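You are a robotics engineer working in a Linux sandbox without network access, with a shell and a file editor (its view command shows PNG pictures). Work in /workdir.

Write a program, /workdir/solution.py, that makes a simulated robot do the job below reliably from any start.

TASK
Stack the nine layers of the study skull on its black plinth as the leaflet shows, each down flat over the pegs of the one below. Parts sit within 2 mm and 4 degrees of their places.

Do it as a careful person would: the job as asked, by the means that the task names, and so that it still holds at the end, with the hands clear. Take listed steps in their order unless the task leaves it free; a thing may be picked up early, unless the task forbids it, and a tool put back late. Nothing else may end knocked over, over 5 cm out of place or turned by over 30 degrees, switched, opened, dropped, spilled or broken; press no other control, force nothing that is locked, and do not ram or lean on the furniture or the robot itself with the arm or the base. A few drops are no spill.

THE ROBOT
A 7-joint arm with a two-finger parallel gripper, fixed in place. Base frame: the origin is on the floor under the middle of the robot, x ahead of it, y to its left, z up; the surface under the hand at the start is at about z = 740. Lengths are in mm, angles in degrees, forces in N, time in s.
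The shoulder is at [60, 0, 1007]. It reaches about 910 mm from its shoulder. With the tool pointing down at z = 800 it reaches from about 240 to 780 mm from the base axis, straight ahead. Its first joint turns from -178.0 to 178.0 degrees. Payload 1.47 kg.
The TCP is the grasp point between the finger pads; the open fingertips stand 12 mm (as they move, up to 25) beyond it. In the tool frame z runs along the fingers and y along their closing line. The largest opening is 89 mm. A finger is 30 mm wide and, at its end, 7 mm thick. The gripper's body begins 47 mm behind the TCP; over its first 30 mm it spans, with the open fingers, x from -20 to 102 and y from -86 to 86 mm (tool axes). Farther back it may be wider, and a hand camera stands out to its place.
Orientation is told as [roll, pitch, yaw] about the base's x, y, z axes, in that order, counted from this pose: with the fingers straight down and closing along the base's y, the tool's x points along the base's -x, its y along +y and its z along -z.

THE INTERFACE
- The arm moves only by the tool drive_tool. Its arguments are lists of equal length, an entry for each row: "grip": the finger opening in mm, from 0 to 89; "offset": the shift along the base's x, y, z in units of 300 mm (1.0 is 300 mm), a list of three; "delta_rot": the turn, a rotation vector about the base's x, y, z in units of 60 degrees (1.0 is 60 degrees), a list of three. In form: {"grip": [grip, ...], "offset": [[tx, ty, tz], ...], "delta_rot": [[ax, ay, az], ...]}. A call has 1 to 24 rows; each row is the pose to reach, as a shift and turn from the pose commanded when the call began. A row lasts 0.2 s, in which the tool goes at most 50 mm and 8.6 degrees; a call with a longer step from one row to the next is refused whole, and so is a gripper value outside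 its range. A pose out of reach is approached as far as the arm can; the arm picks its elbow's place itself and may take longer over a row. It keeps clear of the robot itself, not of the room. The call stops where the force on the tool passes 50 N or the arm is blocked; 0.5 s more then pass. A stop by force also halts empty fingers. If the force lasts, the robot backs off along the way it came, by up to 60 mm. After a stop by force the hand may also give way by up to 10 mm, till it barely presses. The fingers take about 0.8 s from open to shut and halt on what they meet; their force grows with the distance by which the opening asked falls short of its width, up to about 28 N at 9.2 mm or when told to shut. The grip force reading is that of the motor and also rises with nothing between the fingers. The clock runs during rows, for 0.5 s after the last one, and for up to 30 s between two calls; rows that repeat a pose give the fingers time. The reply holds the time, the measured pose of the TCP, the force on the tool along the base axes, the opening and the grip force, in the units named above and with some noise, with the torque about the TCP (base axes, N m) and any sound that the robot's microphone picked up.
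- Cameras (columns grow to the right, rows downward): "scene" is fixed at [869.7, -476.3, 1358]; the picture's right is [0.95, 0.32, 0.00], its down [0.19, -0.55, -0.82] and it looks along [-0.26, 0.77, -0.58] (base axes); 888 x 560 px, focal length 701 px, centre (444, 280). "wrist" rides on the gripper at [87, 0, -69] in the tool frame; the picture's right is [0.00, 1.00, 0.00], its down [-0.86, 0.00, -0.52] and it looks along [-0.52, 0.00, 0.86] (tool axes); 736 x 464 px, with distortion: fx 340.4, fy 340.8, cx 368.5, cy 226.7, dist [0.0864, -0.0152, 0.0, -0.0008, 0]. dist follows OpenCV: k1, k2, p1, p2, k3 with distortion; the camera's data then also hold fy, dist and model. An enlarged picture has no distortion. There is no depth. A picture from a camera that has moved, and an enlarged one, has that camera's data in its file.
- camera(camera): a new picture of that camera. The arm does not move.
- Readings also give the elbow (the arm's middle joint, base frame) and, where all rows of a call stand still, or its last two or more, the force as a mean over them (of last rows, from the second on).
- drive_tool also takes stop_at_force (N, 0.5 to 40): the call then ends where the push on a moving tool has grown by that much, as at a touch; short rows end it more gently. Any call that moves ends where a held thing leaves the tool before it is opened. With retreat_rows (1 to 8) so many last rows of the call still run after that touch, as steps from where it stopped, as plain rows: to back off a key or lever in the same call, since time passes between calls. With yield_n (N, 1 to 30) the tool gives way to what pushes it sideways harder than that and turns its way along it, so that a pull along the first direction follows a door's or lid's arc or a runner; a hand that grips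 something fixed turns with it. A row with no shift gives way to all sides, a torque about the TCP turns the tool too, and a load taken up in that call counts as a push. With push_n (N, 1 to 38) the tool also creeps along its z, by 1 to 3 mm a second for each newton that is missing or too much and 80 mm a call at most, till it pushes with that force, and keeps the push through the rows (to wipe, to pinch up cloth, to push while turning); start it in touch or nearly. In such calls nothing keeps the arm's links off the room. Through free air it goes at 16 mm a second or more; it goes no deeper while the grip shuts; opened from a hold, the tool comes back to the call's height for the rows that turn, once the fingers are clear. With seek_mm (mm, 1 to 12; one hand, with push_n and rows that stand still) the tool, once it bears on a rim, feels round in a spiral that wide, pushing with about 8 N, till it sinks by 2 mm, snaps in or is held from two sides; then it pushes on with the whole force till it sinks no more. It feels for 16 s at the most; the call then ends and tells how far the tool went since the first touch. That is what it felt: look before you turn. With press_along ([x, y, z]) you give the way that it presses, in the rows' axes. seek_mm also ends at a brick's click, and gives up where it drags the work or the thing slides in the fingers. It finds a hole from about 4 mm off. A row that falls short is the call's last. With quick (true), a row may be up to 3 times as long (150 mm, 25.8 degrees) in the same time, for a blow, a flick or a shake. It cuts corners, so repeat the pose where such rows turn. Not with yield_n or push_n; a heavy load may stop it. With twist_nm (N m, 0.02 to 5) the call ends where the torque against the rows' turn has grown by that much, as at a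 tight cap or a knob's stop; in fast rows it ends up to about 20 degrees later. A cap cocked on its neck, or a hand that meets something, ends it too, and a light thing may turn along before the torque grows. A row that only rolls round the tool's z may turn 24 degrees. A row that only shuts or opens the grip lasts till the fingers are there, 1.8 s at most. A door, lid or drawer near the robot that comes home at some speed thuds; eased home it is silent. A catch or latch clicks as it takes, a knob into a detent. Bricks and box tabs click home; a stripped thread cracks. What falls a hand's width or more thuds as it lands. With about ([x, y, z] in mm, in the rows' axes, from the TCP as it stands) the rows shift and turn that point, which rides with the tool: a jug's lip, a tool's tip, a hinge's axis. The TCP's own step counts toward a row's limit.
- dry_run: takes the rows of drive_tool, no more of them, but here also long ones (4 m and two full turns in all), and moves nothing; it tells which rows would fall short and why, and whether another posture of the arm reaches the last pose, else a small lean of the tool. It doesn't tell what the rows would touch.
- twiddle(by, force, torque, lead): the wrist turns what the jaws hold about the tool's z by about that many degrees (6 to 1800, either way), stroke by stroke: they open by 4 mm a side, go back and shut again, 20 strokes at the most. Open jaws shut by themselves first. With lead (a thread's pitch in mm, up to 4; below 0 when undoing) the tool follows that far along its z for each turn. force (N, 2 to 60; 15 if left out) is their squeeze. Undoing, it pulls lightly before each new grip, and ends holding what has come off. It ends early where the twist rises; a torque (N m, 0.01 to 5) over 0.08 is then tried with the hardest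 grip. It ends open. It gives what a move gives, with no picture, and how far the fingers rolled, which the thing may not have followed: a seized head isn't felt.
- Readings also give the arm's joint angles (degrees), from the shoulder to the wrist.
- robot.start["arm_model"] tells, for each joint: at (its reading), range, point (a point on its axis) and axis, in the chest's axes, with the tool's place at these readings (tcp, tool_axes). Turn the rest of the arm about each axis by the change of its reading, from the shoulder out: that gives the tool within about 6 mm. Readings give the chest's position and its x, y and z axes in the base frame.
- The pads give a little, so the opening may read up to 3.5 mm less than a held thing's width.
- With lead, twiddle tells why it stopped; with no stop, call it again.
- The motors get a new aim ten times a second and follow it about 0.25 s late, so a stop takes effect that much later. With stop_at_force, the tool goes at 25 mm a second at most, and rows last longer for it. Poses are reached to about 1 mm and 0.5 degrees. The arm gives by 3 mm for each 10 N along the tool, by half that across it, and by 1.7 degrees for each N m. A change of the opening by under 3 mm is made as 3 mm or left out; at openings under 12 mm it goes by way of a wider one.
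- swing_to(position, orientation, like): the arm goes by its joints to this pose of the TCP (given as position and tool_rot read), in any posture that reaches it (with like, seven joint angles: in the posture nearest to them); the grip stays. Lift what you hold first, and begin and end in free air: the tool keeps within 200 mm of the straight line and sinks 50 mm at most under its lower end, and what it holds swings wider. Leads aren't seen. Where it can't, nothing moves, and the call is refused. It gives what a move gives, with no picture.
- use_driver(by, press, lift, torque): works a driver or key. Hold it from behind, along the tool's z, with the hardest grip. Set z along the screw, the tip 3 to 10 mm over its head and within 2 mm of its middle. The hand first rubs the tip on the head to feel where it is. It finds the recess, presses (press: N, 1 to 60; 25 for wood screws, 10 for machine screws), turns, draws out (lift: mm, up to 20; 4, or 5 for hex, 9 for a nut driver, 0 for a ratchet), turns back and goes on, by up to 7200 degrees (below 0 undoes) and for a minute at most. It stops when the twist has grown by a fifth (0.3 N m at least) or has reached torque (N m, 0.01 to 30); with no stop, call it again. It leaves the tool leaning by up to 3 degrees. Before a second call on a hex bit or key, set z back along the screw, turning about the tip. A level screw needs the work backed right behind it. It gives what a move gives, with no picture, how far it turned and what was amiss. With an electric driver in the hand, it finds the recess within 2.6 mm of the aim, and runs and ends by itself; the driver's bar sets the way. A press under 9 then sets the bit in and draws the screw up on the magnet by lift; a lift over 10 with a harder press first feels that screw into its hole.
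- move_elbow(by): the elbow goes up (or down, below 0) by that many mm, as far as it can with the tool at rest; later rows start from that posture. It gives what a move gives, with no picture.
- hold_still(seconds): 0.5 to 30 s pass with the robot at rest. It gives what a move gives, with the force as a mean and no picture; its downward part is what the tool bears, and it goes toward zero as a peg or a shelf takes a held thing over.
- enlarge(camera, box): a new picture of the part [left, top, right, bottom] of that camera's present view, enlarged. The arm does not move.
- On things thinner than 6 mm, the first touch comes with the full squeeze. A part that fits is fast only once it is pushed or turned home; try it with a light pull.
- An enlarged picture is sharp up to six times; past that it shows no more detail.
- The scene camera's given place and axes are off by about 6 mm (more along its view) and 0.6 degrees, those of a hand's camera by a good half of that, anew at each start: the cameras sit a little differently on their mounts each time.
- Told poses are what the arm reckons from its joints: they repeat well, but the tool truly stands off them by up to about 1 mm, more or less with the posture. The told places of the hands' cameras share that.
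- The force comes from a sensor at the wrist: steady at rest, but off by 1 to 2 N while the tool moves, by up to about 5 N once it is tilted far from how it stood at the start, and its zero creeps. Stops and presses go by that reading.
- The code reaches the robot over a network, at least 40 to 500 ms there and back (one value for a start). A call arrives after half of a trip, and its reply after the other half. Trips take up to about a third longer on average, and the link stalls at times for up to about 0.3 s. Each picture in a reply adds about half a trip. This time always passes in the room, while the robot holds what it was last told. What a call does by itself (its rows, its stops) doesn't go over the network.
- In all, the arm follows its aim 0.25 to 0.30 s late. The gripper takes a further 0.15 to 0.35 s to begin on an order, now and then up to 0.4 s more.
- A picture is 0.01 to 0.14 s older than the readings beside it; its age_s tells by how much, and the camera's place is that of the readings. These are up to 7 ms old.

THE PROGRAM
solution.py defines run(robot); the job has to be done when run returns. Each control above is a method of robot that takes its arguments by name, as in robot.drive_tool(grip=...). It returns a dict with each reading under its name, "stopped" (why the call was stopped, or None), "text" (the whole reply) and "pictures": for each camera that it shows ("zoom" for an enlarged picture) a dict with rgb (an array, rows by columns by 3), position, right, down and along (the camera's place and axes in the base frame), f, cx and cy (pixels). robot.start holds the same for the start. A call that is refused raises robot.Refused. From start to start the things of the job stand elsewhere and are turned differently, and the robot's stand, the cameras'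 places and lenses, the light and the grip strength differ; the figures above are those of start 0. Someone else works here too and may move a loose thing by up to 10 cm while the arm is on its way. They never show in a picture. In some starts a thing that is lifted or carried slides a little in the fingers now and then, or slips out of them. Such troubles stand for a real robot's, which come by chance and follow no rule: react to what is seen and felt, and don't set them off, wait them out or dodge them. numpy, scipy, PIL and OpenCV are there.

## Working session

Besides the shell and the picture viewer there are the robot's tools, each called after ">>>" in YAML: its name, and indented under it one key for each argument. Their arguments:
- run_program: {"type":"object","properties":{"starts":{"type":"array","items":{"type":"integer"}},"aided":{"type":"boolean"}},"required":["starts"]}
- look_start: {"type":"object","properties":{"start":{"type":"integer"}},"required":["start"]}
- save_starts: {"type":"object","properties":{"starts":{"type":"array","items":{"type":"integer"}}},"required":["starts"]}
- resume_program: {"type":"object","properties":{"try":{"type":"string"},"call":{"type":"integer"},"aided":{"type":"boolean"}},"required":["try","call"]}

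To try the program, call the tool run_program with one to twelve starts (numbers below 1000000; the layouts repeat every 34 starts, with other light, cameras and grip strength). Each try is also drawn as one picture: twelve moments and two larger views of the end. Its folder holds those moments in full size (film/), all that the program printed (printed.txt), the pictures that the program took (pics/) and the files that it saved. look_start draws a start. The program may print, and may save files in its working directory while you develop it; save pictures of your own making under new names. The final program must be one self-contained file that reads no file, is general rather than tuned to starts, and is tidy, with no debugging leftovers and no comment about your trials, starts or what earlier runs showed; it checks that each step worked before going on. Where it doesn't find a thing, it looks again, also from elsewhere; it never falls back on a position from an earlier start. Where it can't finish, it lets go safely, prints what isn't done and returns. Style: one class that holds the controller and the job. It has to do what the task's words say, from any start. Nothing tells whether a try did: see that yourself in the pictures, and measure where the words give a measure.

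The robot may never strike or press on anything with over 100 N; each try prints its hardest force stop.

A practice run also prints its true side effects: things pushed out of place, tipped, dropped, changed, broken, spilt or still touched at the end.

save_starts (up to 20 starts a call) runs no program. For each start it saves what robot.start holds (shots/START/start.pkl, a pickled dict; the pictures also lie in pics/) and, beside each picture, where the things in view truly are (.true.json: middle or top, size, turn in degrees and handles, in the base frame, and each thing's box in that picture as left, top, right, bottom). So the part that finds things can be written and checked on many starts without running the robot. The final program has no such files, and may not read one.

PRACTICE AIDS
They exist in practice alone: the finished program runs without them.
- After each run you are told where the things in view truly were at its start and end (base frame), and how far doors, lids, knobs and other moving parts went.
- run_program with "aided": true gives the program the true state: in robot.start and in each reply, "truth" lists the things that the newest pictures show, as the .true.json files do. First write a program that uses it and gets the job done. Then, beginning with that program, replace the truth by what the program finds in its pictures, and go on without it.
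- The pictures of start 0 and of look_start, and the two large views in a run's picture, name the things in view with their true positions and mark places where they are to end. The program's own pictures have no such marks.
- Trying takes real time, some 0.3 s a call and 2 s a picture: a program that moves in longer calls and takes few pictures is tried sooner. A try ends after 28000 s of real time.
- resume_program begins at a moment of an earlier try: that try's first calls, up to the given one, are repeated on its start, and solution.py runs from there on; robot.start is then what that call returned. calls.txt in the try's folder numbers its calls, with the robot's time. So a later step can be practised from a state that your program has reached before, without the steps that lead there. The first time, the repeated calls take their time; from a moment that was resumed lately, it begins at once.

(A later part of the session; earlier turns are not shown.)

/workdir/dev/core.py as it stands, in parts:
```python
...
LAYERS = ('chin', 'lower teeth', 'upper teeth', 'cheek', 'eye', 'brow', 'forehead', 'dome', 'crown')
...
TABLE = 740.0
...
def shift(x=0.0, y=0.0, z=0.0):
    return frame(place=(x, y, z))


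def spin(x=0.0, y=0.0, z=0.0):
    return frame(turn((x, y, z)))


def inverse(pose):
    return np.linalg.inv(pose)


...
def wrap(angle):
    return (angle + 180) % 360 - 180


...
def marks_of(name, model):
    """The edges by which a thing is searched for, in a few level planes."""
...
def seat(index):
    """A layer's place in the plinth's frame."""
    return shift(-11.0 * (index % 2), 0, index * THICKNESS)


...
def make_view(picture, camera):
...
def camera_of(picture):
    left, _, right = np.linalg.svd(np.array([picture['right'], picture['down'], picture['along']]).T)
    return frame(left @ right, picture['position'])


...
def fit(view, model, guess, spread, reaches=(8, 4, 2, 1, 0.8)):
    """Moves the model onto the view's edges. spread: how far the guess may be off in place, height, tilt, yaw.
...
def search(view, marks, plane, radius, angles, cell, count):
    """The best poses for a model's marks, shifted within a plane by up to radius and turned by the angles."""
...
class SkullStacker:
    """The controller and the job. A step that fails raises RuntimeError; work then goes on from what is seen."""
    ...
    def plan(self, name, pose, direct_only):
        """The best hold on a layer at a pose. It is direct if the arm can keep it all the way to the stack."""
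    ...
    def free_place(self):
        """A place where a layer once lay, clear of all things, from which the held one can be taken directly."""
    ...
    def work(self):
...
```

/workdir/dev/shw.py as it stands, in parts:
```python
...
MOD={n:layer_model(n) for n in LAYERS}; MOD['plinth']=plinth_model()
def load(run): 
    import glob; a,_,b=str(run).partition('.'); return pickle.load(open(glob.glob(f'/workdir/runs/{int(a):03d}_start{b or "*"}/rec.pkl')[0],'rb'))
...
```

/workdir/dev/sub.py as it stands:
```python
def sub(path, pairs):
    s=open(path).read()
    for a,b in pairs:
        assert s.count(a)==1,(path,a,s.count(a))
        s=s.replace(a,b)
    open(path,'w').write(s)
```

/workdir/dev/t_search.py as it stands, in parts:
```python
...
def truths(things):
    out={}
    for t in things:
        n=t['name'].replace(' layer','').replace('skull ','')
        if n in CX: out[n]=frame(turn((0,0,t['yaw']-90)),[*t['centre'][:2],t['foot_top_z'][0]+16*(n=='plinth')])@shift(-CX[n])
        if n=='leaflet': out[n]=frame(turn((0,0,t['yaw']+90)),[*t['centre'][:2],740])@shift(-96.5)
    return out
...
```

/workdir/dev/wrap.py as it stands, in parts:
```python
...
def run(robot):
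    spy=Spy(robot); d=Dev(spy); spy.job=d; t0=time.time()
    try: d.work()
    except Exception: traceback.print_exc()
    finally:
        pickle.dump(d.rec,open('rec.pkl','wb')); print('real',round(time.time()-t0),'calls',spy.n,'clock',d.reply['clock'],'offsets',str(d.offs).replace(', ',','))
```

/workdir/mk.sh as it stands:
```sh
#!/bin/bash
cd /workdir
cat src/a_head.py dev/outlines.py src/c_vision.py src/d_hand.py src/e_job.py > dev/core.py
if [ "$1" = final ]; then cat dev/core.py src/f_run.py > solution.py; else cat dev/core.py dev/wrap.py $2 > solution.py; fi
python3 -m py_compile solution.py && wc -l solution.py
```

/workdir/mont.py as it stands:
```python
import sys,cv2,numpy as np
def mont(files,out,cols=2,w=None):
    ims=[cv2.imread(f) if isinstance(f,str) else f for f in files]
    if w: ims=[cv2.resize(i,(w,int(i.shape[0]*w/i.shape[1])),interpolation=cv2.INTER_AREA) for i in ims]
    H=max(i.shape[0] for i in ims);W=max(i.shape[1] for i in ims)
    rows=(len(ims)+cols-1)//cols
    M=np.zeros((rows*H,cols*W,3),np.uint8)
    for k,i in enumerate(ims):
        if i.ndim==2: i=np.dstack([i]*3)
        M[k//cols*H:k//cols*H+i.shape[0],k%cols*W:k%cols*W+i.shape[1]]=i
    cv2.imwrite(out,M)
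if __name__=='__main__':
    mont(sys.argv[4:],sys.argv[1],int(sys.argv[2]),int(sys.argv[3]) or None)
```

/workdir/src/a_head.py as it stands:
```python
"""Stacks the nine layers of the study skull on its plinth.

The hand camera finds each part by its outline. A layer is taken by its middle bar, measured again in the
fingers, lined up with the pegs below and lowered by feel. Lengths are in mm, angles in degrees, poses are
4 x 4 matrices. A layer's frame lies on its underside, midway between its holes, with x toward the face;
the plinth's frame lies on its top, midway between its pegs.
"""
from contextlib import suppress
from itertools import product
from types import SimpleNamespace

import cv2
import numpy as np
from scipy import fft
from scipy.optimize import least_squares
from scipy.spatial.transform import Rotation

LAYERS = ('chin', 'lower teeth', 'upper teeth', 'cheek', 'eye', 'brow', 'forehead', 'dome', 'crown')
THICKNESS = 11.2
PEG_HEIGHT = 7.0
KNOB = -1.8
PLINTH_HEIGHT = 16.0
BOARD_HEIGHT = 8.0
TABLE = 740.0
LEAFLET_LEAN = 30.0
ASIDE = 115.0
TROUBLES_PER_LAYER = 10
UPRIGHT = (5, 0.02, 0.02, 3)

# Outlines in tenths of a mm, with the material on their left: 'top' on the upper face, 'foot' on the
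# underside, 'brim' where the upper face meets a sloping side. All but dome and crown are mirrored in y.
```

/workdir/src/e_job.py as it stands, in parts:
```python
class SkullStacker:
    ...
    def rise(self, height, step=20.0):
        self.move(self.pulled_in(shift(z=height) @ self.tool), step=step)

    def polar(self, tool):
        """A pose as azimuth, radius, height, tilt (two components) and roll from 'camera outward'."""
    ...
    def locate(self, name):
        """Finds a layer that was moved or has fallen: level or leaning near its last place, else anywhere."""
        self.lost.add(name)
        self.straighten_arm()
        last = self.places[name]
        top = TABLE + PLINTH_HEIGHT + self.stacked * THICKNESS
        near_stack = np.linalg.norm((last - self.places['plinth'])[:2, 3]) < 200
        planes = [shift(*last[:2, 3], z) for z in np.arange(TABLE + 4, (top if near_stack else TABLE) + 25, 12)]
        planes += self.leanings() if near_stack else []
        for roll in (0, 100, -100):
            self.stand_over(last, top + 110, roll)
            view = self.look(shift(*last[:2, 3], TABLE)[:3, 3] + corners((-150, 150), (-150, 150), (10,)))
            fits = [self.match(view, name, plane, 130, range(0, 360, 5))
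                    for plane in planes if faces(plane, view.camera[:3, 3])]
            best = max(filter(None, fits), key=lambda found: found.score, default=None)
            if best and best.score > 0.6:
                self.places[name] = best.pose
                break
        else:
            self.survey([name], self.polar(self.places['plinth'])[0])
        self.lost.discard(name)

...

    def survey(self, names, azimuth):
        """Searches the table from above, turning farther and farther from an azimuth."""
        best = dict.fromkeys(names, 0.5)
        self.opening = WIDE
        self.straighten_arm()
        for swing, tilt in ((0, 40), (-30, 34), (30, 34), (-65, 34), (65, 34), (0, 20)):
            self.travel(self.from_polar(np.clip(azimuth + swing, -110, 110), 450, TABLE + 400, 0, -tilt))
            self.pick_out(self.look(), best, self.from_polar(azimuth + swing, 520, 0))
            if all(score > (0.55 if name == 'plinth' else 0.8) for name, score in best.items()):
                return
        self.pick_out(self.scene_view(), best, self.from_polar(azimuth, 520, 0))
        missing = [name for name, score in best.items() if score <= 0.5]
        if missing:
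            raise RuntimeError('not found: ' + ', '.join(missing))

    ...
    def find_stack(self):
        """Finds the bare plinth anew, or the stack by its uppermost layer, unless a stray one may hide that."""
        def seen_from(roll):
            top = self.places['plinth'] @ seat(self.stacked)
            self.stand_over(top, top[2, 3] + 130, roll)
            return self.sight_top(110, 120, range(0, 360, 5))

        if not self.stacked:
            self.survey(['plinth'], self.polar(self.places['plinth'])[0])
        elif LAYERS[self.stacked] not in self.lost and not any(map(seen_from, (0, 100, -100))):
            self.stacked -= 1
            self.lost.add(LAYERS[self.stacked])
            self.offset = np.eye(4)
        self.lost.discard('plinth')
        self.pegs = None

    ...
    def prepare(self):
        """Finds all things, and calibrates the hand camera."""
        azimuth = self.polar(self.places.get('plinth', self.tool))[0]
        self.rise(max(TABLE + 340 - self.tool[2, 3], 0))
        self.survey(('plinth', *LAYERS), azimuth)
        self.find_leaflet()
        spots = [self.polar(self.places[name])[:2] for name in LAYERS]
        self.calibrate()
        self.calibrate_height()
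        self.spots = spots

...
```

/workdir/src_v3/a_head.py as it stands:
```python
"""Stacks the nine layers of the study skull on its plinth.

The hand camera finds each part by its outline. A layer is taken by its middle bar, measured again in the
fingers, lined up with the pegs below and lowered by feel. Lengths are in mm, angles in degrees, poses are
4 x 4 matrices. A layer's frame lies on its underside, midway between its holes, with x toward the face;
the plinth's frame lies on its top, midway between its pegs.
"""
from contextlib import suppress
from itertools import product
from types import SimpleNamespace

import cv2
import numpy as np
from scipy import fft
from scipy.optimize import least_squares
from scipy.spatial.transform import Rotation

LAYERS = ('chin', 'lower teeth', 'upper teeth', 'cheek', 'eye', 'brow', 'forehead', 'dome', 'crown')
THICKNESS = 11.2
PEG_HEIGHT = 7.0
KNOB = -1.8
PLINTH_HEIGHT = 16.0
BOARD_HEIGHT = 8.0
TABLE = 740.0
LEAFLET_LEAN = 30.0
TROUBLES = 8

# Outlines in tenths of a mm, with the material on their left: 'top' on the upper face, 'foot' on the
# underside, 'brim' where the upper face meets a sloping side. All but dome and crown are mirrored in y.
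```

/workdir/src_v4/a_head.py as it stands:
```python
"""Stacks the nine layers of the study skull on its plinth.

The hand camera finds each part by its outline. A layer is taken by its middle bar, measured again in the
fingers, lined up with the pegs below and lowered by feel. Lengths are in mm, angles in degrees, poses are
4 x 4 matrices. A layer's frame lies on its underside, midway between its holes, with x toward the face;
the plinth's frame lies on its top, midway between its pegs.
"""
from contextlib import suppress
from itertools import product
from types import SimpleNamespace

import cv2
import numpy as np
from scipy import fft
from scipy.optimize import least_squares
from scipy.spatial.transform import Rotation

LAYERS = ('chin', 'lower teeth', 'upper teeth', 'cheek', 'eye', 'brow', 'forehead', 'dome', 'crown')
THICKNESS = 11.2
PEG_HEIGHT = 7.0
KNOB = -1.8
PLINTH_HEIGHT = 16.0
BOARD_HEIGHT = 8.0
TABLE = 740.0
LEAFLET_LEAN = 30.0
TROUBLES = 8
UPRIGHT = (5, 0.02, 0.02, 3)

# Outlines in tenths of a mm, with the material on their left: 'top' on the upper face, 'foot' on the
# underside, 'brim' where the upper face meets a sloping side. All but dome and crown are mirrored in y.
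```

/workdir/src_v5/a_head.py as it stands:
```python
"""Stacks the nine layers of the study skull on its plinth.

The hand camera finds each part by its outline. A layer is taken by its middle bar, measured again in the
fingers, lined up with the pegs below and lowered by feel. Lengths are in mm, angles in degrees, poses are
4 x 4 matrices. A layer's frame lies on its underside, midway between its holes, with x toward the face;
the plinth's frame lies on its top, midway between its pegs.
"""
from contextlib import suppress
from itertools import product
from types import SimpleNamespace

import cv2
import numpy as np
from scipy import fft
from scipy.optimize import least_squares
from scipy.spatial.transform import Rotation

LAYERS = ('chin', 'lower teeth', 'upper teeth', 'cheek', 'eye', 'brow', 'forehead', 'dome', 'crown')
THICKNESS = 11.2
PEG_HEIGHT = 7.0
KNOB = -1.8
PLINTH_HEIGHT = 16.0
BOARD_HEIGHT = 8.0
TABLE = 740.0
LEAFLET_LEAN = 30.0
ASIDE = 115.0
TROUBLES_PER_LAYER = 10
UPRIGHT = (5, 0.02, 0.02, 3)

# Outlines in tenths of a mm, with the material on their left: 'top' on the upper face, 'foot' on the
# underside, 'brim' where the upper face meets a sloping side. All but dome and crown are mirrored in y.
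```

View /workdir/runs/024_start11/film.png

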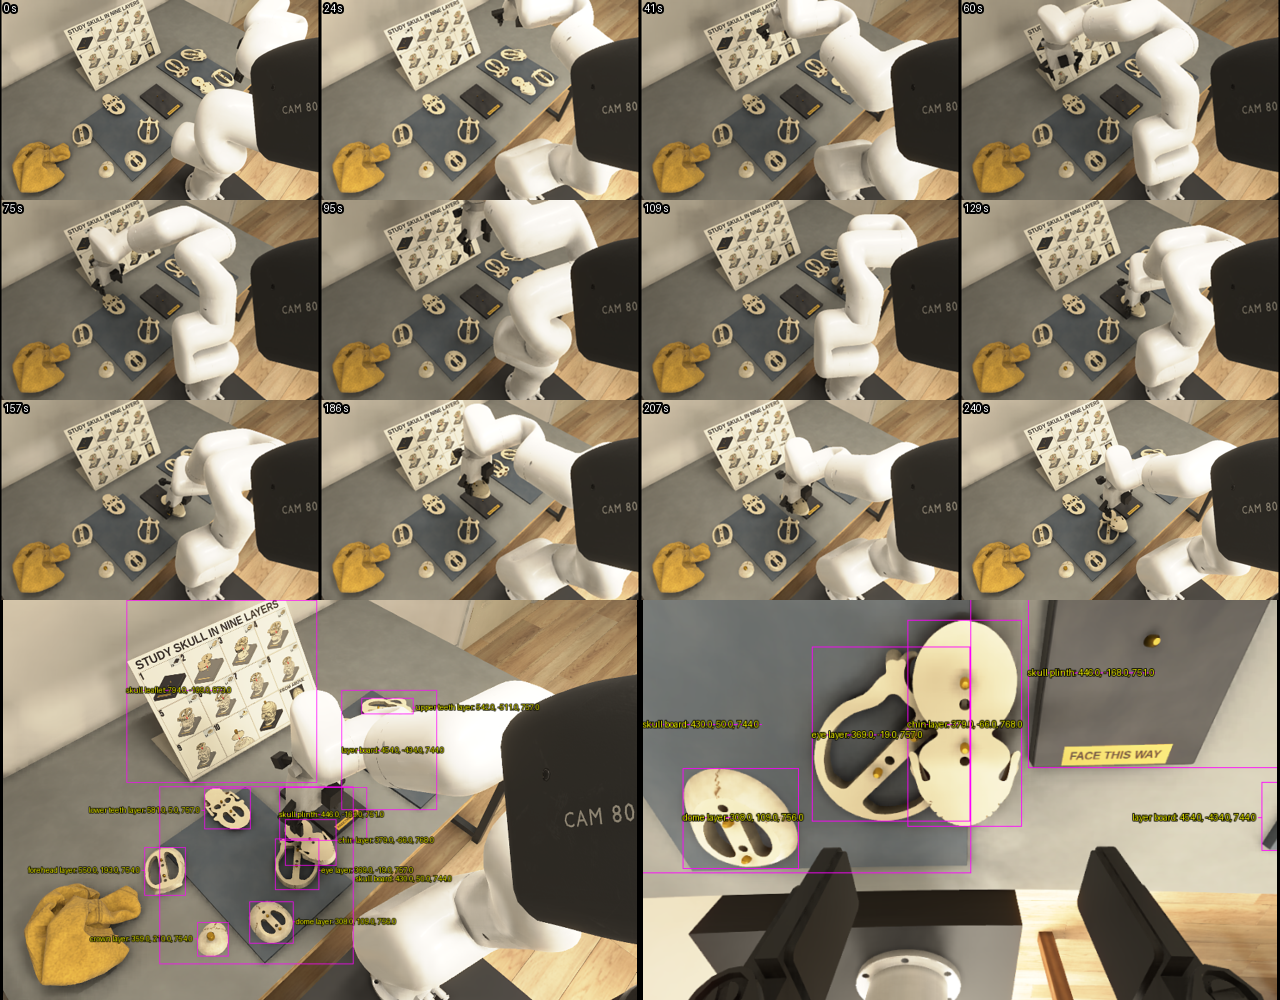

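```bash
cd /workdir && ls runs/024_start11/pics | head -30; cat runs/024_start11/calls.txt | head -24 | cut -c1-160; cat dev/shw.py; grep -H SURVEY runs/0{17,18,19,21,23,24}*/trace.txt | awk -F: '{a[$1]++; l[$1]=$0} END{for(k in a) print a[k], l[k]}' | sort -k2 | cut -c1-220
```

```text
000_scene.json
000_scene.png
000_wrist.json
000_wrist.png
005_zoom.json
005_zoom.png
008_zoom.json
008_zoom.png
011_zoom.json
011_zoom.png
014_zoom.json
014_zoom.png
018_zoom.json
018_zoom.png
021_zoom.json
021_zoom.png
022_scene.json
022_scene.png
026_zoom.json
026_zoom.png
028_zoom.json
028_zoom.png
031_zoom.json
031_zoom.png
036_zoom.json
036_zoom.png
039_zoom.json
039_zoom.png
043_zoom.json
043_zoom.png
1 2.1 s drive_tool
2 7.4 s drive_tool
3 9.2 s drive_tool
4 9.5 s enlarge
5 16.5 s drive_tool
6 16.8 s enlarge
7 24.5 s drive_tool
8 24.8 s enlarge
9 33.6 s drive_tool
10 33.9 s enlarge
11 41.5 s drive_tool
12 43.5 s drive_tool
13 43.8 s enlarge
14 51.0 s drive_tool
15 51.3 s enlarge
16 52.9 s camera
17 59.5 s drive_tool
18 60.8 s drive_tool
19 61.1 s enlarge
20 64.5 s drive_tool
21 64.8 s enlarge
22 69.5 s drive_tool
23 69.8 s enlarge
24 75.4 s drive_tool
import sys,pickle; sys.path[:0]=['/workdir','/workdir/dev']
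from core import *
from mont import mont
MOD={n:layer_model(n) for n in LAYERS}; MOD['plinth']=plinth_model()
def load(run): 
    import glob; a,_,b=str(run).partition('.'); return pickle.load(open(glob.glob(f'/workdir/runs/{int(a):03d}_start{b or "*"}/rec.pkl')[0],'rb'))
def view_of(r):
    rgb=cv2.imdecode(r['pic'],1); v=make_view(dict(rgb=rgb,f=r['f'],cx=r['centre'][0],cy=r['centre'][1]),r['camera']); v.free=cv2.imdecode(r['free'],0); return rgb,v
def show(r,tag=''):
    rgb,v=view_of(r); im=rgb[...,::-1].copy(); m=MOD[r['name']]
    cv2.drawContours(im,cv2.findContours(v.free,cv2.RETR_LIST,cv2.CHAIN_APPROX_SIMPLE)[0],-1,(255,100,0),1)
    P=r['found'] if r['found'] is not None else r['guess']
    f=fit(v,m,P,(.01,.01,.01,.01),(.8,))
    eye=apply(inverse(P),v.camera[:3,3]); ray=m[:,:3]-eye; sl=(ray[:,:2]*m[:,3:5]).sum(1)/-ray[:,2]
    for pts,col in ((m[(sl>=m[:,5])&(sl<=m[:,6]),:3],(0,0,255)),(getattr(f,'points',np.zeros((0,3))),(0,200,0))):
        for p in project(v,apply(P,pts))[0]: cv2.circle(im,tuple(np.round(p.clip(-999,1999)*16).astype(int).tolist()),18,col,-1,cv2.LINE_AA,4)
    cv2.putText(im,f"{tag} {r['who']} {r['name']} {f.support:.2f}",(5,20),0,.6,(255,0,255),2); return im
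if __name__=='__main__':
    ims=[]
    for a in sys.argv[1:]:
        if '.' in a: R=load(a); run=a
        else: ims.append(show(R[int(a)],run+':'+a))
    mont(ims,'/workdir/a.png',3 if len(ims)>4 else 2,600 if len(ims)>4 else 736)
3 runs/017_start0/trace.txt:SURVEY {'plint': 0.81, 'chin': 0.94, 'lower': 0.96, 'upper': 0.93, 'cheek': 0.97, 'eye': 0.99, 'brow': 0.94, 'foreh': 0.98, 'dome': 0.95, 'crown': 0.96}
5 runs/017_start1/trace.txt:SURVEY {'plint': 0.75, 'chin': 0.97, 'lower': 0.98, 'upper': 0.95, 'cheek': 0.97, 'eye': 0.99, 'brow': 0.94, 'foreh': 0.99, 'dome': 1.0, 'crown': 1.0}
7 runs/017_start12/trace.txt:SURVEY {'plint': 0.77, 'chin': 0.91, 'lower': 0.94, 'upper': 0.9, 'cheek': 0.94, 'eye': 1.0, 'brow': 0.95, 'foreh': 0.93, 'dome': 0.98, 'crown': 1.0}
7 runs/017_start19/trace.txt:SURVEY {'plint': 0.77, 'chin': 0.94, 'lower': 0.92, 'upper': 0.87, 'cheek': 0.96, 'eye': 0.93, 'brow': 0.73, 'foreh': 0.96, 'dome': 1.0, 'crown': 0.91}
7 runs/017_start21/trace.txt:SURVEY {'plint': 0.69, 'chin': 0.89, 'lower': 0.94, 'upper': 0.88, 'cheek': 0.93, 'eye': 0.95, 'brow': 0.68, 'foreh': 0.98, 'dome': 1.0, 'crown': 0.9}
5 runs/017_start22/trace.txt:SURVEY {'plint': 0.72, 'chin': 0.91, 'lower': 0.97, 'upper': 0.94, 'cheek': 0.97, 'eye': 0.92, 'brow': 0.91, 'foreh': 0.94, 'dome': 1.0, 'crown': 0.82}
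2 runs/017_start24/trace.txt:SURVEY {'plint': 0.8, 'chin': 0.91, 'lower': 0.93, 'upper': 0.93, 'cheek': 0.94, 'eye': 0.95, 'brow': 0.93, 'foreh': 0.99, 'dome': 0.9, 'crown': 0.91}
3 runs/017_start26/trace.txt:SURVEY {'plint': 0.77, 'chin': 0.95, 'lower': 0.94, 'upper': 0.94, 'cheek': 0.96, 'eye': 0.99, 'brow': 0.96, 'foreh': 0.98, 'dome': 1.0, 'crown': 0.99}
6 runs/018_start0/trace.txt:SURVEY {'plint': 0.8, 'chin': 0.94, 'lower': 0.97, 'upper': 0.94, 'cheek': 0.97, 'eye': 0.99, 'brow': 0.94, 'foreh': 0.97, 'dome': 0.98, 'crown': 0.94}
5 runs/018_start1/trace.txt:SURVEY {'plint': 0.76, 'chin': 0.95, 'lower': 0.97, 'upper': 0.95, 'cheek': 0.95, 'eye': 0.96, 'brow': 0.95, 'foreh': 1.0, 'dome': 1.0, 'crown': 1.0}
8 runs/018_start12/trace.txt:SURVEY {'plint': 0.68}
3 runs/018_start26/trace.txt:SURVEY {'plint': 0.76, 'chin': 0.94, 'lower': 0.94, 'upper': 0.96, 'cheek': 0.95, 'eye': 0.97, 'brow': 0.96, 'foreh': 0.97, 'dome': 0.99, 'crown': 1.0}
5 runs/018_start27/trace.txt:SURVEY {'plint': 0.72, 'chin': 0.91, 'lower': 0.97, 'upper': 0.96, 'cheek': 0.97, 'eye': 1.0, 'brow': 0.9, 'foreh': 0.95, 'dome': 0.98, 'crown': 1.0}
12 runs/018_start29/trace.txt:SURVEY {'crown': 0.83}
2 runs/018_start30/trace.txt:SURVEY {'plint': 0.74, 'chin': 0.88, 'lower': 0.93, 'upper': 0.94, 'cheek': 0.97, 'eye': 0.96, 'brow': 0.89, 'foreh': 0.99, 'dome': 0.98, 'crown': 1.0}
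5 runs/018_start9/trace.txt:SURVEY {'plint': 0.7, 'chin': 0.93, 'lower': 0.94, 'upper': 0.92, 'cheek': 0.94, 'eye': 0.96, 'brow': 0.84, 'foreh': 0.94, 'dome': 1.0, 'crown': 0.92}
5 runs/019_start1/trace.txt:SURVEY {'plint': 0.75, 'chin': 0.94, 'lower': 0.97, 'upper': 0.95, 'cheek': 0.96, 'eye': 0.99, 'brow': 0.95, 'foreh': 1.0, 'dome': 1.0, 'crown': 1.0}
5 runs/019_start10/trace.txt:SURVEY {'plint': 0.68, 'chin': 0.94, 'lower': 0.97, 'upper': 0.98, 'cheek': 0.98, 'eye': 1.0, 'brow': 0.91, 'foreh': 0.96, 'dome': 0.98, 'crown': 1.0}
7 runs/019_start12/trace.txt:SURVEY {'plint': 0.77, 'chin': 0.91, 'lower': 0.95, 'upper': 0.91, 'cheek': 0.94, 'eye': 0.99, 'brow': 0.95, 'foreh': 0.92, 'dome': 0.99, 'crown': 1.0}
11 runs/019_start15/trace.txt:SURVEY {'plint': 0.61}
2 runs/019_start2/trace.txt:SURVEY {'plint': 0.75, 'chin': 0.94, 'lower': 0.96, 'upper': 0.94, 'cheek': 0.96, 'eye': 0.98, 'brow': 0.91, 'foreh': 0.97, 'dome': 0.92, 'crown': 0.93}
4 runs/019_start32/trace.txt:SURVEY {'plint': 0.7, 'chin': 0.89, 'lower': 0.99, 'upper': 0.85, 'cheek': 0.93, 'eye': 0.99, 'brow': 0.81, 'foreh': 0.99, 'dome': 1.0, 'crown': 0.91}
15 runs/021_start19/trace.txt:SURVEY {'plint': 0.61}
11 runs/021_start26/trace.txt:SURVEY {'plint': 0.63}
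219 runs/021_start9/trace.txt:SURVEY {'foreh': 0.5}
350 runs/023_start14/trace.txt:SURVEY {'eye': 0.7}
238 runs/023_start19/trace.txt:SURVEY {'eye': 0.68}
78 runs/023_start21/trace.txt:SURVEY {'dome': 0.5}
96 runs/023_start3/trace.txt:SURVEY {'brow': 0.5}
4 runs/023_start6/trace.txt:SURVEY {'plint': 0.7, 'chin': 0.91, 'lower': 0.99, 'upper': 0.94, 'cheek': 0.95, 'eye': 0.99, 'brow': 0.95, 'foreh': 0.97, 'dome': 1.0, 'crown': 0.93}
70 runs/023_start8/trace.txt:SURVEY {'dome': 0.79}
7 runs/024_start11/trace.txt:SURVEY {'plint': 0.73, 'chin': 0.93, 'lower': 0.9, 'upper': 0.91, 'cheek': 0.97, 'eye': 0.99, 'brow': 0.88, 'foreh': 0.9, 'dome': 0.95, 'crown': 0.55}
7 runs/024_start13/trace.txt:SURVEY {'plint': 0.76, 'chin': 0.92, 'lower': 0.95, 'upper': 0.95, 'cheek': 0.89, 'eye': 0.99, 'brow': 0.67, 'foreh': 0.98, 'dome': 1.0, 'crown': 0.99}
2 runs/024_start16/trace.txt:SURVEY {'plint': 0.76, 'chin': 0.9, 'lower': 0.98, 'upper': 0.94, 'cheek': 0.96, 'eye': 0.98, 'brow': 0.92, 'foreh': 0.98, 'dome': 0.96, 'crown': 0.99}
3 runs/024_start4/trace.txt:SURVEY {'plint': 0.67, 'chin': 0.93, 'lower': 0.91, 'upper': 0.93, 'cheek': 0.95, 'eye': 0.98, 'brow': 0.88, 'foreh': 0.98, 'dome': 0.97, 'crown': 0.98}
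```

```bash
cd /workdir && python3 - <<'EOF'
import sys; sys.path[:0]=['/workdir','/workdir/dev']
import cv2
from mont import mont
ims=[cv2.imread(f'runs/024_start11/pics/{n:03d}_zoom.png') for n in (5,8,11,14,18,21)]
mont(ims,'/workdir/a.png',2,736)
EOF
cat runs/024_start11/pics/018_zoom.json; cat dev/t_search.py
```

```text
{"position": [541.2, -36.4, 1245.9], "right": [-0.0742, -0.9972, -0.0048], "down": [-0.996, 0.0744, -0.0487], "along": [0.049, 0.0012, -0.9988], "f": 350.1, "cx": 367.6, "cy": 225.3, "age_s": 0.034}import sys,time,pickle,json; sys.path[:0]=['/workdir','/workdir/dev']
exec(open('src/a_head.py').read()+open('dev/outlines.py').read()+open('src/c_vision.py').read())
from mont import mont
CX={'chin':9.2,'lower teeth':12.5,'upper teeth':-3.5,'cheek':2.9,'eye':-12.1,'brow':.4,'forehead':-14.1,'dome':.4,'crown':-4.2,'plinth':7}
def truths(things):
    out={}
    for t in things:
        n=t['name'].replace(' layer','').replace('skull ','')
        if n in CX: out[n]=frame(turn((0,0,t['yaw']-90)),[*t['centre'][:2],t['foot_top_z'][0]+16*(n=='plinth')])@shift(-CX[n])
        if n=='leaflet': out[n]=frame(turn((0,0,t['yaw']+90)),[*t['centre'][:2],740])@shift(-96.5)
    return out
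MOD={n:layer_model(n) for n in LAYERS}; MOD['plinth']=plinth_model(); MOD['leaflet']=leaflet_model()
def draw(im,view,m,pose,col=(0,200,0)):
    for p in project(view,apply(pose,m[:,:3]))[0]:
        if np.abs(p).max()<5000: cv2.circle(im,tuple(np.round(p*16).astype(int).tolist()),12,col,-1,cv2.LINE_AA,4)
if __name__=='__main__':
    ims=[]
    for s in (0,3,7,12,19,26):
        p=pickle.load(open(f'shots/{s}/start.pkl','rb'))['pictures']['scene']; T=truths(json.load(open(f'shots/{s}/pics/000_scene.true.json'))['things'])
        v=make_view(p,camera_of(p)); im=p['rgb'][...,::-1].copy()
        P=T['leaflet']@spin(y=LEAFLET_LEAN-90)
        draw(im,v,MOD['leaflet'],P,(0,0,255)); r=fit(v,MOD['leaflet'],P,(20,5,2,5),(16,8,4,2)); draw(im,v,MOD['leaflet'],r.pose); print(s,r.support,r.score,(inverse(P)@r.pose)[:3,3].round(1),turn_of(inverse(P)@r.pose).round(1))
        ims.append(im)
    mont(ims,'a.png',3,660)
    for s in range(34):
        T=truths(json.load(open(f'shots/{s}/pics/000_scene.true.json'))['things']); st=pickle.load(open(f'shots/{s}/start.pkl','rb'))
        if 'leaflet' in T: print(s,'leaflet',T['leaflet'][:2,3].round(),round(heading(T['leaflet'][:3,0])),'plinth in it',(inverse(T['leaflet'])@T['plinth'])[:2,3].round(),'start',np.round(st['position']),np.round(st['arm_model']['point'][1]),st['chest position'])
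```

View /workdir/a.png

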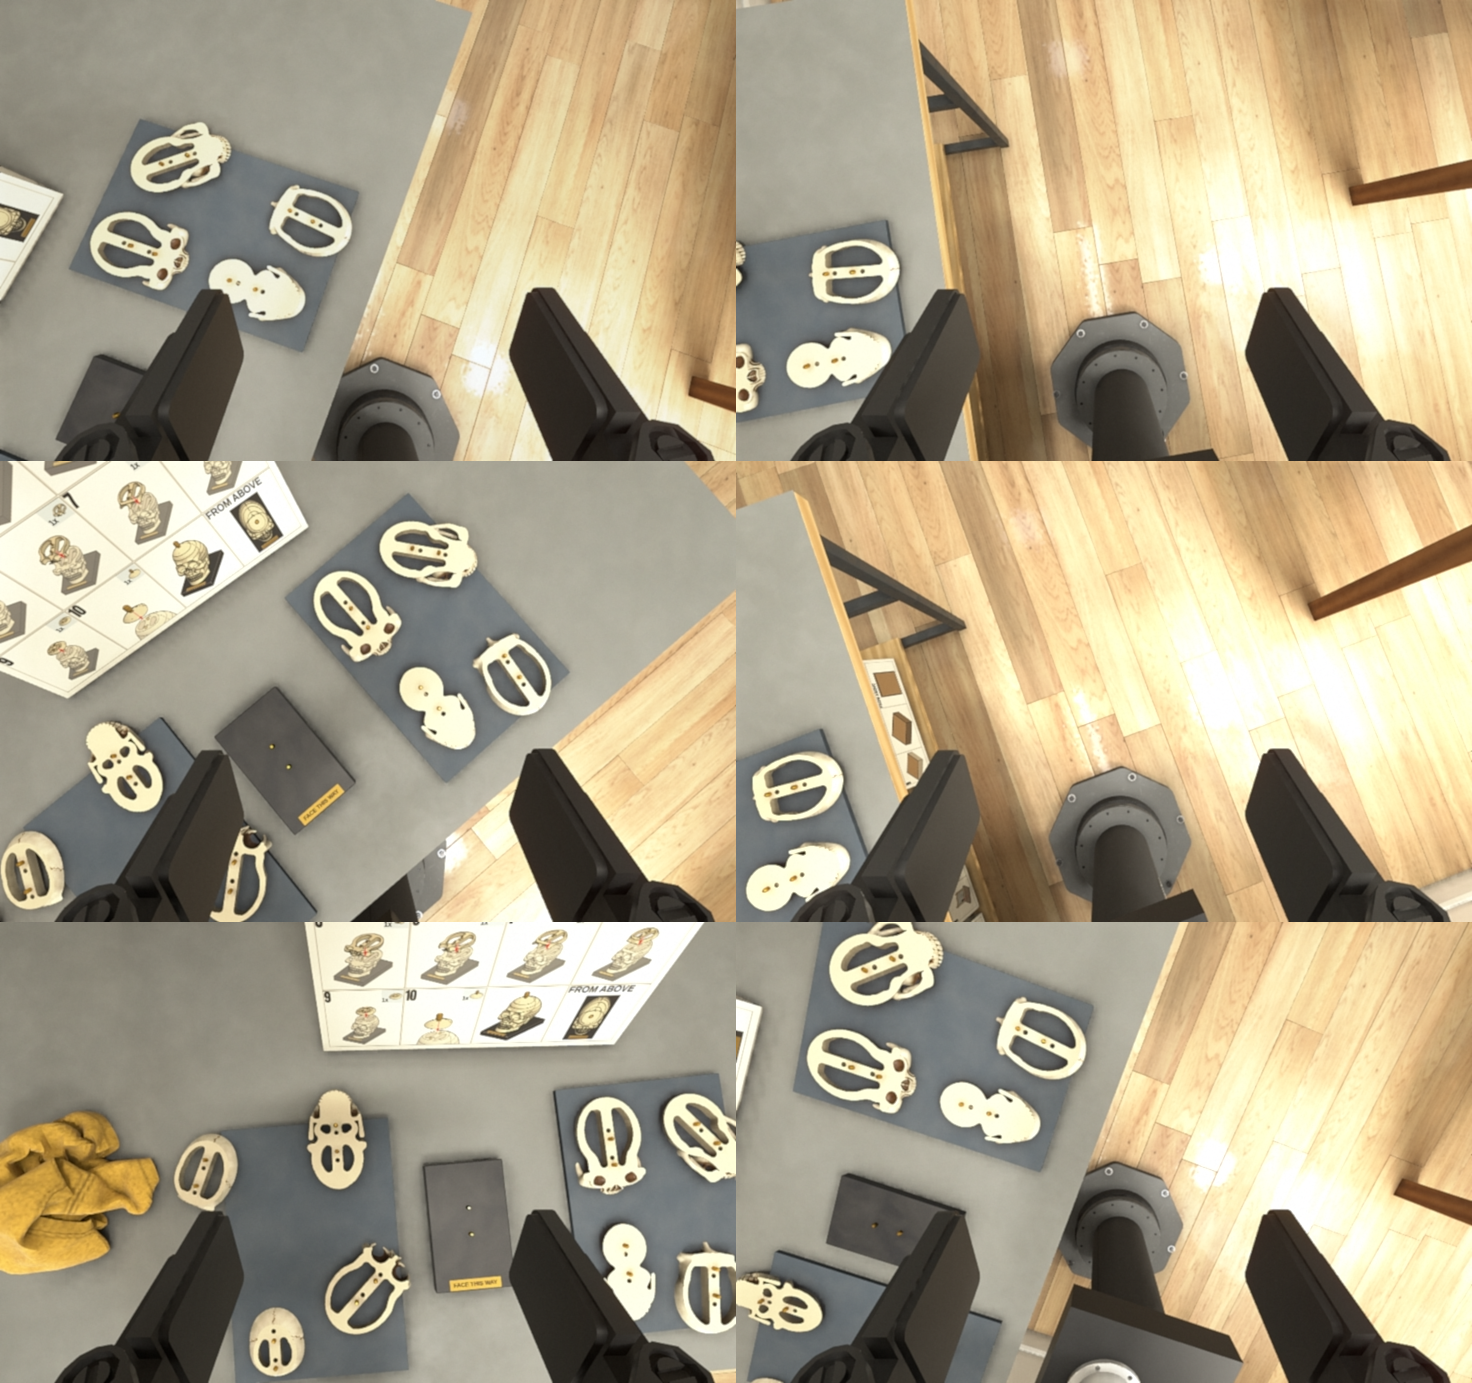

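```bash
cd /workdir && cat > /tmp/e2.py <<'EOF'
import sys; sys.path.insert(0,'/workdir/dev')
from sub import sub
sub('/workdir/src/e_job.py', [
('''            self.survey([name], self.polar(self.places['plinth'])[0])
''','''            self.survey([name])
'''),
('''    def survey(self, names, azimuth):
        """Searches the table from above, turning farther and farther from an azimuth."""
        best = dict.fromkeys(names, 0.5)
''','''    def survey(self, names):
        """Searches the table from above, turning farther and farther from the plinth, or at first from the hand."""
        azimuth = self.polar(self.places.get('plinth', self.tool))[0]
        best = dict.fromkeys(names, 0.5)
'''),
('''            self.survey(['plinth'], self.polar(self.places['plinth'])[0])
''','''            self.survey(['plinth'])
'''),
('''        azimuth = self.polar(self.places.get('plinth', self.tool))[0]
        self.rise(max(TABLE + 340 - self.tool[2, 3], 0))
        self.survey(('plinth', *LAYERS), azimuth)
''','''        self.rise(max(TABLE + 340 - self.tool[2, 3], 0))
        self.survey(['plinth'])
        self.survey(['plinth', *LAYERS])
''')])
EOF
python3 /tmp/e2.py && ./mk.sh && python3 - <<'EOF'
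import sys,json; sys.path[:0]=['/workdir','/workdir/dev']
from shw import *
p=json.load(open('runs/024_start11/pics/022_scene.json')); p['rgb']=cv2.imread('runs/024_start11/pics/022_scene.png')[...,::-1]
v=make_view(p,camera_of(p)); m=MOD['crown']
for g in search(v,marks_of('crown',m),shift(60+520*np.cos(-1.2),520*np.sin(-1.2),748),480,range(0,360,5),2.5,4):
    f=fit(v,m,g,(10,4,4,10),(6,3,2,1.5)); print(f.pose[:3,3].round(),round(f.score,2))
EOF
grep -H "T moved plinth" runs/0*/trace.txt | cut -c1-200; cat dev/t_slips.py | head -40
```

```text
1280 solution.py
[ 415. -374.  748.] 0.66
[ 567. -479.  749.] 0.39
[ 344. -374.  748.] 0.38
[ 363. -466.  747.] 0.29
runs/018_start0/trace.txt:   T moved plinth [637.0, 255.0, 751.0] -47.0 -> [703.0, 290.0, 751.0] -46.0 0
runs/018_start12/trace.txt:   T moved plinth [361.0, -228.0, 751.0] -86.0 -> [306.0, -271.0, 751.0] -86.0 0
runs/021_start19/trace.txt:   T moved plinth [626.0, 287.0, 751.0] -65.0 -> [621.0, 288.0, 751.0] -68.0 0
runs/023_start3/trace.txt:   T moved plinth [539.0, -184.0, 751.0] -10.0 -> [538.0, -187.0, 751.0] -10.0 0
import glob,re,numpy as np,sys,pickle
n=0;runs=0
for d in sorted(glob.glob('runs/*/trace.txt')):
    if int(d[5:8])<int(sys.argv[1]): continue
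    L=open(d).read().split('\n'); runs+=1
    try: R=pickle.load(open(d.replace('trace.txt','rec.pkl'),'rb')); P=[r['found'] for r in R if r['name'] in('plinth','pegs') and r['found'] is not None][-1][:2,3]
    except Exception: continue
    lastw=0; name=''
    for i,l in enumerate(L):
        if l.startswith('PICK'): name=l[5:]
        if 'held thing left' in l and not any(x.startswith('FAULT') for x in L[i-4:i]) and 'held thing left' not in ''.join(L[i-2:i]):
            p=np.array(eval(re.search(r'(\[.*?\])',l).group(1))); prev=[x for x in L[:i] if not x.startswith('   .') and not x.startswith('   T')][-1]
            k=sum(1 for x in L[L.index(prev,max(i-12,0)) if prev in L[max(i-12,0):i] else i:i] if x.startswith('   .'))
            print(d[5:-10],name,'rows',l.split()[3],re.search(r'in row (\d+)',l).group(1),'dist',round(np.linalg.norm(p[:2]-P)),'z',p[2],'after',prev[:28],'+',k); n+=1
print(n,runs)
```

```bash
cd /workdir && for r in 018_start0 018_start12; do grep -B8 -A14 "T moved plinth" runs/$r/trace.txt | cut -c1-170; echo; done; grep -h "T moved" runs/0{15,16,17,18,19}*/trace.txt | wc -l
```

```text
   . 18 drive 18 49.3 [395.4, 236.8, 829.0] [0.0, 0.0, -9.6] F [0.2, 0.2, 0.1] w 88.8 ff 0.1 q [-20, 4, 54, 140, -5, 38, -132]  mean force: [0.06, 0.16, -0.07]
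 M 4 sight eye sup 0.93 sc 0.93 vs guess [-0.47, 4.39, -0.39][0.11, -0.06, -0.01] z 742.97 tilt 0.13
MOUNT [2.71, -1.12, -0.0][-0.14, 0.02, 0.24]
   . 20 drive 22 54.7 [644.5, 261.5, 883.5] [0.0, 10.0, -137.1] F [-0.1, 0.1, -0.1] w 88.8 ff 0.0 q [4, 33, 24, 92, -12, 49, -12]  
   . 21 drive 4 56.2 [644.8, 262.0, 883.4] [-0.1, 10.1, -137.0] F [0.0, 0.1, -0.3] w 88.8 ff 0.0 q [4, 33, 24, 92, -12, 49, -12]  mean force: [0.0, 0.09, -0.19]
 M 5 calibrate_height plinth sup 0.90 sc 0.90 vs guess [-2.27, -0.2, -2.23][-0.03, -0.17, -0.36] z 751.08 tilt 0.17
MOUNT [2.71, -1.12, -4.92][-0.14, 0.02, 0.24]
   . 23 drive 10 59.9 [603.7, 224.3, 788.5] [0.1, -0.1, -157.4] F [-0.3, 0.3, 0.1] w 17.7 ff 0.0 q [9, 36, 16, 98, -13, 47, 8]  mean force: [-0.02, 0.21, 0.07]
   T moved plinth [637.0, 255.0, 751.0] -47.0 -> [703.0, 290.0, 751.0] -46.0 0
   . 24 drive 15 63.6 [603.8, 224.9, 772.9] [0.2, -0.1, -157.4] F [0.1, 0.2, 0.1] w 17.7 ff 0.0 q [9, 38, 16, 98, -14, 46, 9]  mean force: [0.02, 0.13, -0.07]
 feel_down left -0.1 xy [0.05 0.08]
   . 25 drive 4 65.1 [603.9, 224.9, 793.2] [0.2, -0.1, -157.4] F [-0.1, 0.0, 0.0] w 17.7 ff 0.1 q [9, 36, 16, 98, -13, 48, 8]  mean force: [-0.01, 0.12, -0.07]
TROUBLE
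   . 26 drive 6 67.0 [603.6, 225.3, 818.5] [0.1, -0.1, -157.4] F [-0.2, 0.5, -0.3] w 17.7 ff 0.1 q [8, 34, 17, 98, -12, 51, 8]  mean force: [-0.07, 0.17, -0.07]
   . 27 drive 16 70.9 [603.1, 225.4, 1079.4] [0.1, -0.1, -157.4] F [0.0, 0.3, -0.2] w 17.7 ff 0.0 q [10, 25, 18, 66, -8, 90, 4]  mean force: [-0.04, 0.18, 0.18]
   . 28 drive 11 74.7 [470.8, 182.8, 1140.4] [-0.4, 40.3, -156.3] F [-0.1, 0.0, 0.0] w 88.8 ff 0.1 q [6, -35, 14, 136, 17, 38, -12]  mean force: [-0.08, 0.12, -0.2]
SURVEY {'plint': 0.73, 'chin': 0.94, 'lower': 0.97, 'upper': 0.94, 'cheek': 0.97, 'eye': 0.99, 'brow': 0.94, 'foreh': 0.97, 'dome': 0.5, 'crown': 0.94}
   . 30 drive 13 81.7 [508.1, -46.1, 1140.0] [0.2, 33.7, 174.4] F [0.3, 0.3, 0.0] w 88.8 ff 0.0 q [-13, -30, 6, 130, 5, 46, -4]  mean force: [0.13, 0.17, -0.09]
SURVEY {'plint': 0.8, 'chin': 0.94, 'lower': 0.97, 'upper': 0.94, 'cheek': 0.97, 'eye': 0.99, 'brow': 0.94, 'foreh': 0.97, 'dome': 0.5, 'crown': 0.94}
   . 32 drive 20 87.4 [323.7, 364.8, 1140.0] [-0.2, 34.3, -126.3] F [-0.1, 0.1, 0.0] w 88.8 ff 0.0 q [22, -34, 24, 130, 23, 49, -17]  mean force: [0.06, -0.02, -0.15]
SURVEY {'plint': 0.8, 'chin': 0.94, 'lower': 0.97, 'upper': 0.94, 'cheek': 0.97, 'eye': 0.99, 'brow': 0.94, 'foreh': 0.97, 'dome': 0.98, 'crown': 0.94}
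LEAFLET [757.65, 414.99, 754.21][25.5, -56.74, 44.23]
   . 34 drive 16 92.5 [433.1, 248.3, 929.0] [-0.3, -0.3, -164.8] F [0.0, 0.0, 0.1] w 88.8 ff 0.0 q [3, -2, 30, 125, 1, 56, 17]  mean force: [0.05, 0.21, 0.1]

   . 29 drive 18 79.8 [562.5, -73.3, 828.7] [-0.1, 0.0, -52.9] F [0.1, -0.4, -0.2] w 88.7 ff 0.0 q [-20, 18, 12, 118, -6, 44, -131]  mean force: [0.22, -0.38, -0.1]
 M 4 sight lower teeth sup 0.97 sc 0.97 vs guess [-4.45, 3.04, -0.02][0.23, -0.17, -0.02] z 744.47 tilt 0.16
MOUNT [3.29, -2.01, 0.0][0.01, 0.35, -0.04]
   . 31 drive 22 85.0 [381.3, -222.1, 893.8] [-0.3, 9.8, -177.8] F [0.2, -0.3, -0.2] w 88.7 ff 0.0 q [-34, -14, -3, 147, 9, 40, -46]  
   . 32 drive 3 86.3 [382.0, -222.5, 891.2] [0.0, 9.9, -176.5] F [0.2, -0.3, -0.2] w 88.7 ff 0.0 q [-34, -14, -4, 147, 9, 40, -47]  mean force: [0.37, -0.47, -0.13]
 M 5 calibrate_height plinth sup 0.90 sc 0.90 vs guess [7.01, 2.45, -8.69][-0.19, 0.11, 0.5] z 752.09 tilt 0.22
MOUNT [3.29, -2.01, -3.91][0.01, 0.35, -0.04]
   . 34 drive 14 90.9 [317.6, -230.1, 788.8] [-0.2, 0.1, 138.2] F [0.2, -0.4, -0.1] w 18.0 ff 0.0 q [-42, -2, 0, 154, 0, 28, 0]  mean force: [0.3, -0.52, -0.27]
   T moved plinth [361.0, -228.0, 751.0] -86.0 -> [306.0, -271.0, 751.0] -86.0 0
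   . 35 drive 16 93.5 [318.4, -229.3, 781.0] [-0.2, 0.1, 138.2] F [-1.0, 0.0, 3.7] w 18.0 ff 0.1 q [-42, -1, 0, 155, 0, 26, 0] stopped in row 10: the force on the tool ch
 feel_down left 8.0 xy [0.34 0.46]
   . 36 drive 4 94.9 [318.1, -229.8, 801.4] [0.2, 0.2, 138.2] F [0.3, -0.4, -0.3] w 18.0 ff 0.0 q [-42, -5, 0, 154, 0, 30, 1]  mean force: [0.17, -0.35, -0.13]
TIPS 0.0
PICK chin
   . 37 drive 14 98.3 [373.5, -396.9, 810.4] [0.0, -0.6, 177.6] F [0.1, -0.4, -0.2] w 86.1 ff 0.0 q [-48, 20, -4, 119, 1, 41, -50]  mean force: [0.21, -0.4, -0.25]
 M 6 sight chin sup 0.98 sc 0.98 vs guess [6.87, 6.82, 0.95][-0.01, 0.4, 0.39] z 748.43 tilt 0.21
 HOLD x 22 pitch 0 open 86 cost 0.0 firm True direct True r/roll [507.  51.]
   . 39 drive 4 99.9 [366.1, -404.0, 784.8] [-0.2, 0.5, 178.4] F [0.1, -0.2, -0.1] w 86.1 ff 0.0 q [-50, 23, -3, 120, 3, 37, -54]  mean force: [0.1, -0.33, -0.07]
   . 40 drive 15 103.5 [366.2, -404.2, 770.0] [-0.3, 0.1, 177.9] F [0.0, -0.4, 0.0] w 86.1 ff 0.0 q [-50, 25, -4, 120, 3, 36, -53]  mean force: [0.24, -0.45, 0.01]
 feel_down left 0.24 xy [-0.07 -0.26]
   . 41 drive 1 105.5 [366.2, -403.8, 770.3] [0.0, 0.0, 177.8] F [0.6, -0.2, 0.1] w 71.6 ff 28.1 q [-49, 25, -4, 120, 3, 35, -52]  mean force: [0.25, -0.35, -0.1]
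   . 42 drive 6 107.3 [366.4, -403.8, 784.8] [0.0, 0.0, 177.8] F [0.2, -0.3, -1.4] w 71.6 ff 27.7 q [-49, 23, -4, 120, 2, 37, -52]  mean force: [0.24, -0.32, -1.06]
   . 43 drive 15 110.9 [339.4, -113.3, 837.8] [-0.1, -0.1, -175.9] F [0.7, -0.6, -0.9] w 71.6 ff 27.6 q [-31, -20, 10, 161, 6, 40, -30]  mean force: [0.45, -0.54, -0.92]

67grep: runs/015*/trace.txt: No such file or directory
grep: runs/016*/trace.txt: No such file or directory
```

```bash
cd /workdir && cat dev/t_plan.py
```

```text
import sys,time,pickle,json; sys.path[:0]=['/workdir','/workdir/dev']
from t_search import truths
from core import *
LF=pickle.load(open('dev/leaflets.pkl','rb')); holds={}
for s in range(34):
    st=pickle.load(open(f'shots/{s}/start.pkl','rb')); T=truths(json.load(open(f'shots/{s}/pics/000_scene.true.json'))['things'])
    j=SkullStacker(SimpleNamespace(start=st)); j.holds=holds; j.places=dict(T); j.places['leaflet']=LF[s]@shift(float(sys.argv[1]))@spin(y=-60); o=[]
    j.places.setdefault('crown',shift(0,0,0)); j.spots=[j.polar(T[n])[:2] for n in LAYERS if n in T]
    for k,n in enumerate(LAYERS):
        j.stacked=k; j.held=None
        if n not in T: o.append(n+'?'); continue
        t0=time.time(); h=j.plan(n,T[n],False)
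        if h is None: o.append(f'{n}:NONE'); continue
        if not h.direct:
            t=f"{n}:RELAY {'bar' if h.firm else 'PEG'} p{tilt_of(h.tool):.0f} roll{j.polar(T[n]@h.tool)[5]:.0f}"
            j.tool=T[n]@h.tool; j.held=SimpleNamespace(name=n,pose=inverse(h.tool))
            try: P=j.free_place(); t+=f" to r{j.polar(P)[1]:.0f} d{difference(P,T[n])[0]:.0f} turn{difference(P,T[n])[1]:.0f} {time.time()-t0:.1f}s"
            except RuntimeError: t+=' NO PLACE'
            o.append(t)
        elif h.cost>8: o.append(f"{n}:p{tilt_of(h.tool):.0f} c{h.cost:.0f} roll{j.polar(T[n]@h.tool)[5]:.0f},{j.polar(T['plinth']@h.tool)[5]:.0f}")
    print(s,o)
```

```bash
cd /workdir && cat > dev/t_free.py <<'EOF'
import sys,time,pickle,json; sys.path[:0]=['/workdir','/workdir/dev']
from t_search import truths
from core import *
LF=pickle.load(open('dev/leaflets.pkl','rb')); holds={}
for s in range(34):
    st=pickle.load(open(f'shots/{s}/start.pkl','rb')); T=truths(json.load(open(f'shots/{s}/pics/000_scene.true.json'))['things'])
    j=SkullStacker(SimpleNamespace(start=st)); j.holds=holds; j.places=dict(T); j.places['leaflet']=LF[s]@shift(-25.)@spin(y=-60); o=[]
    j.places.setdefault('crown',shift(0,0,0)); j.spots=[j.polar(T[n])[:2] for n in LAYERS if n in T]
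    for k,n in enumerate(LAYERS):
        j.stacked=k; j.held=None
        if n not in T: continue
        h=j.plan(n,T[n],False)
        j.tool=T['plinth']@seat(k)@h.tool; j.held=SimpleNamespace(name=n,pose=inverse(h.tool))
        try: P=j.free_place()
        except RuntimeError: o.append(n+' NO PLACE')
    print(s,o)
EOF
time python3 dev/t_free.py | grep -v "\[\]"
```

```text
real	1m15.814s
user	1m15.595s
sys	0m0.086s
```

```bash
cd /workdir && python3 - <<'EOF'
import sys; sys.path.insert(0,'/workdir/dev')
from sub import sub
sub('/workdir/dev/wrap.py', [
('''    try: d.work()
''','''    try:
        d.work()
        if spy.truth:
            spy.camera(camera='scene'); T=spy.truth; p=T['plinth']; C=dict(zip(LAYERS,(8.5,11.5,-4.2,2.2,-11.7,0,-14,.2,-4.2))); Z=(765,776,787,799,810,821,832,842,860)
            P=shift(*p['centre'][:2])@spin(z=p['yaw']-90)@shift(-7); e=[]
            for i,n in enumerate(LAYERS):
                q=(P@seat(i)@shift(C[n]))[:2,3]; e.append((round(float(np.linalg.norm(q-T[n]['centre'][:2])),1),round(T[n]['centre'][2]-Z[i]),round(wrap(T[n]['yaw']-p['yaw']))))
            print('END err',str(e).replace(', ',','))
''')])
EOF
./mk.sh
```

```text
1287 solution.py
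```

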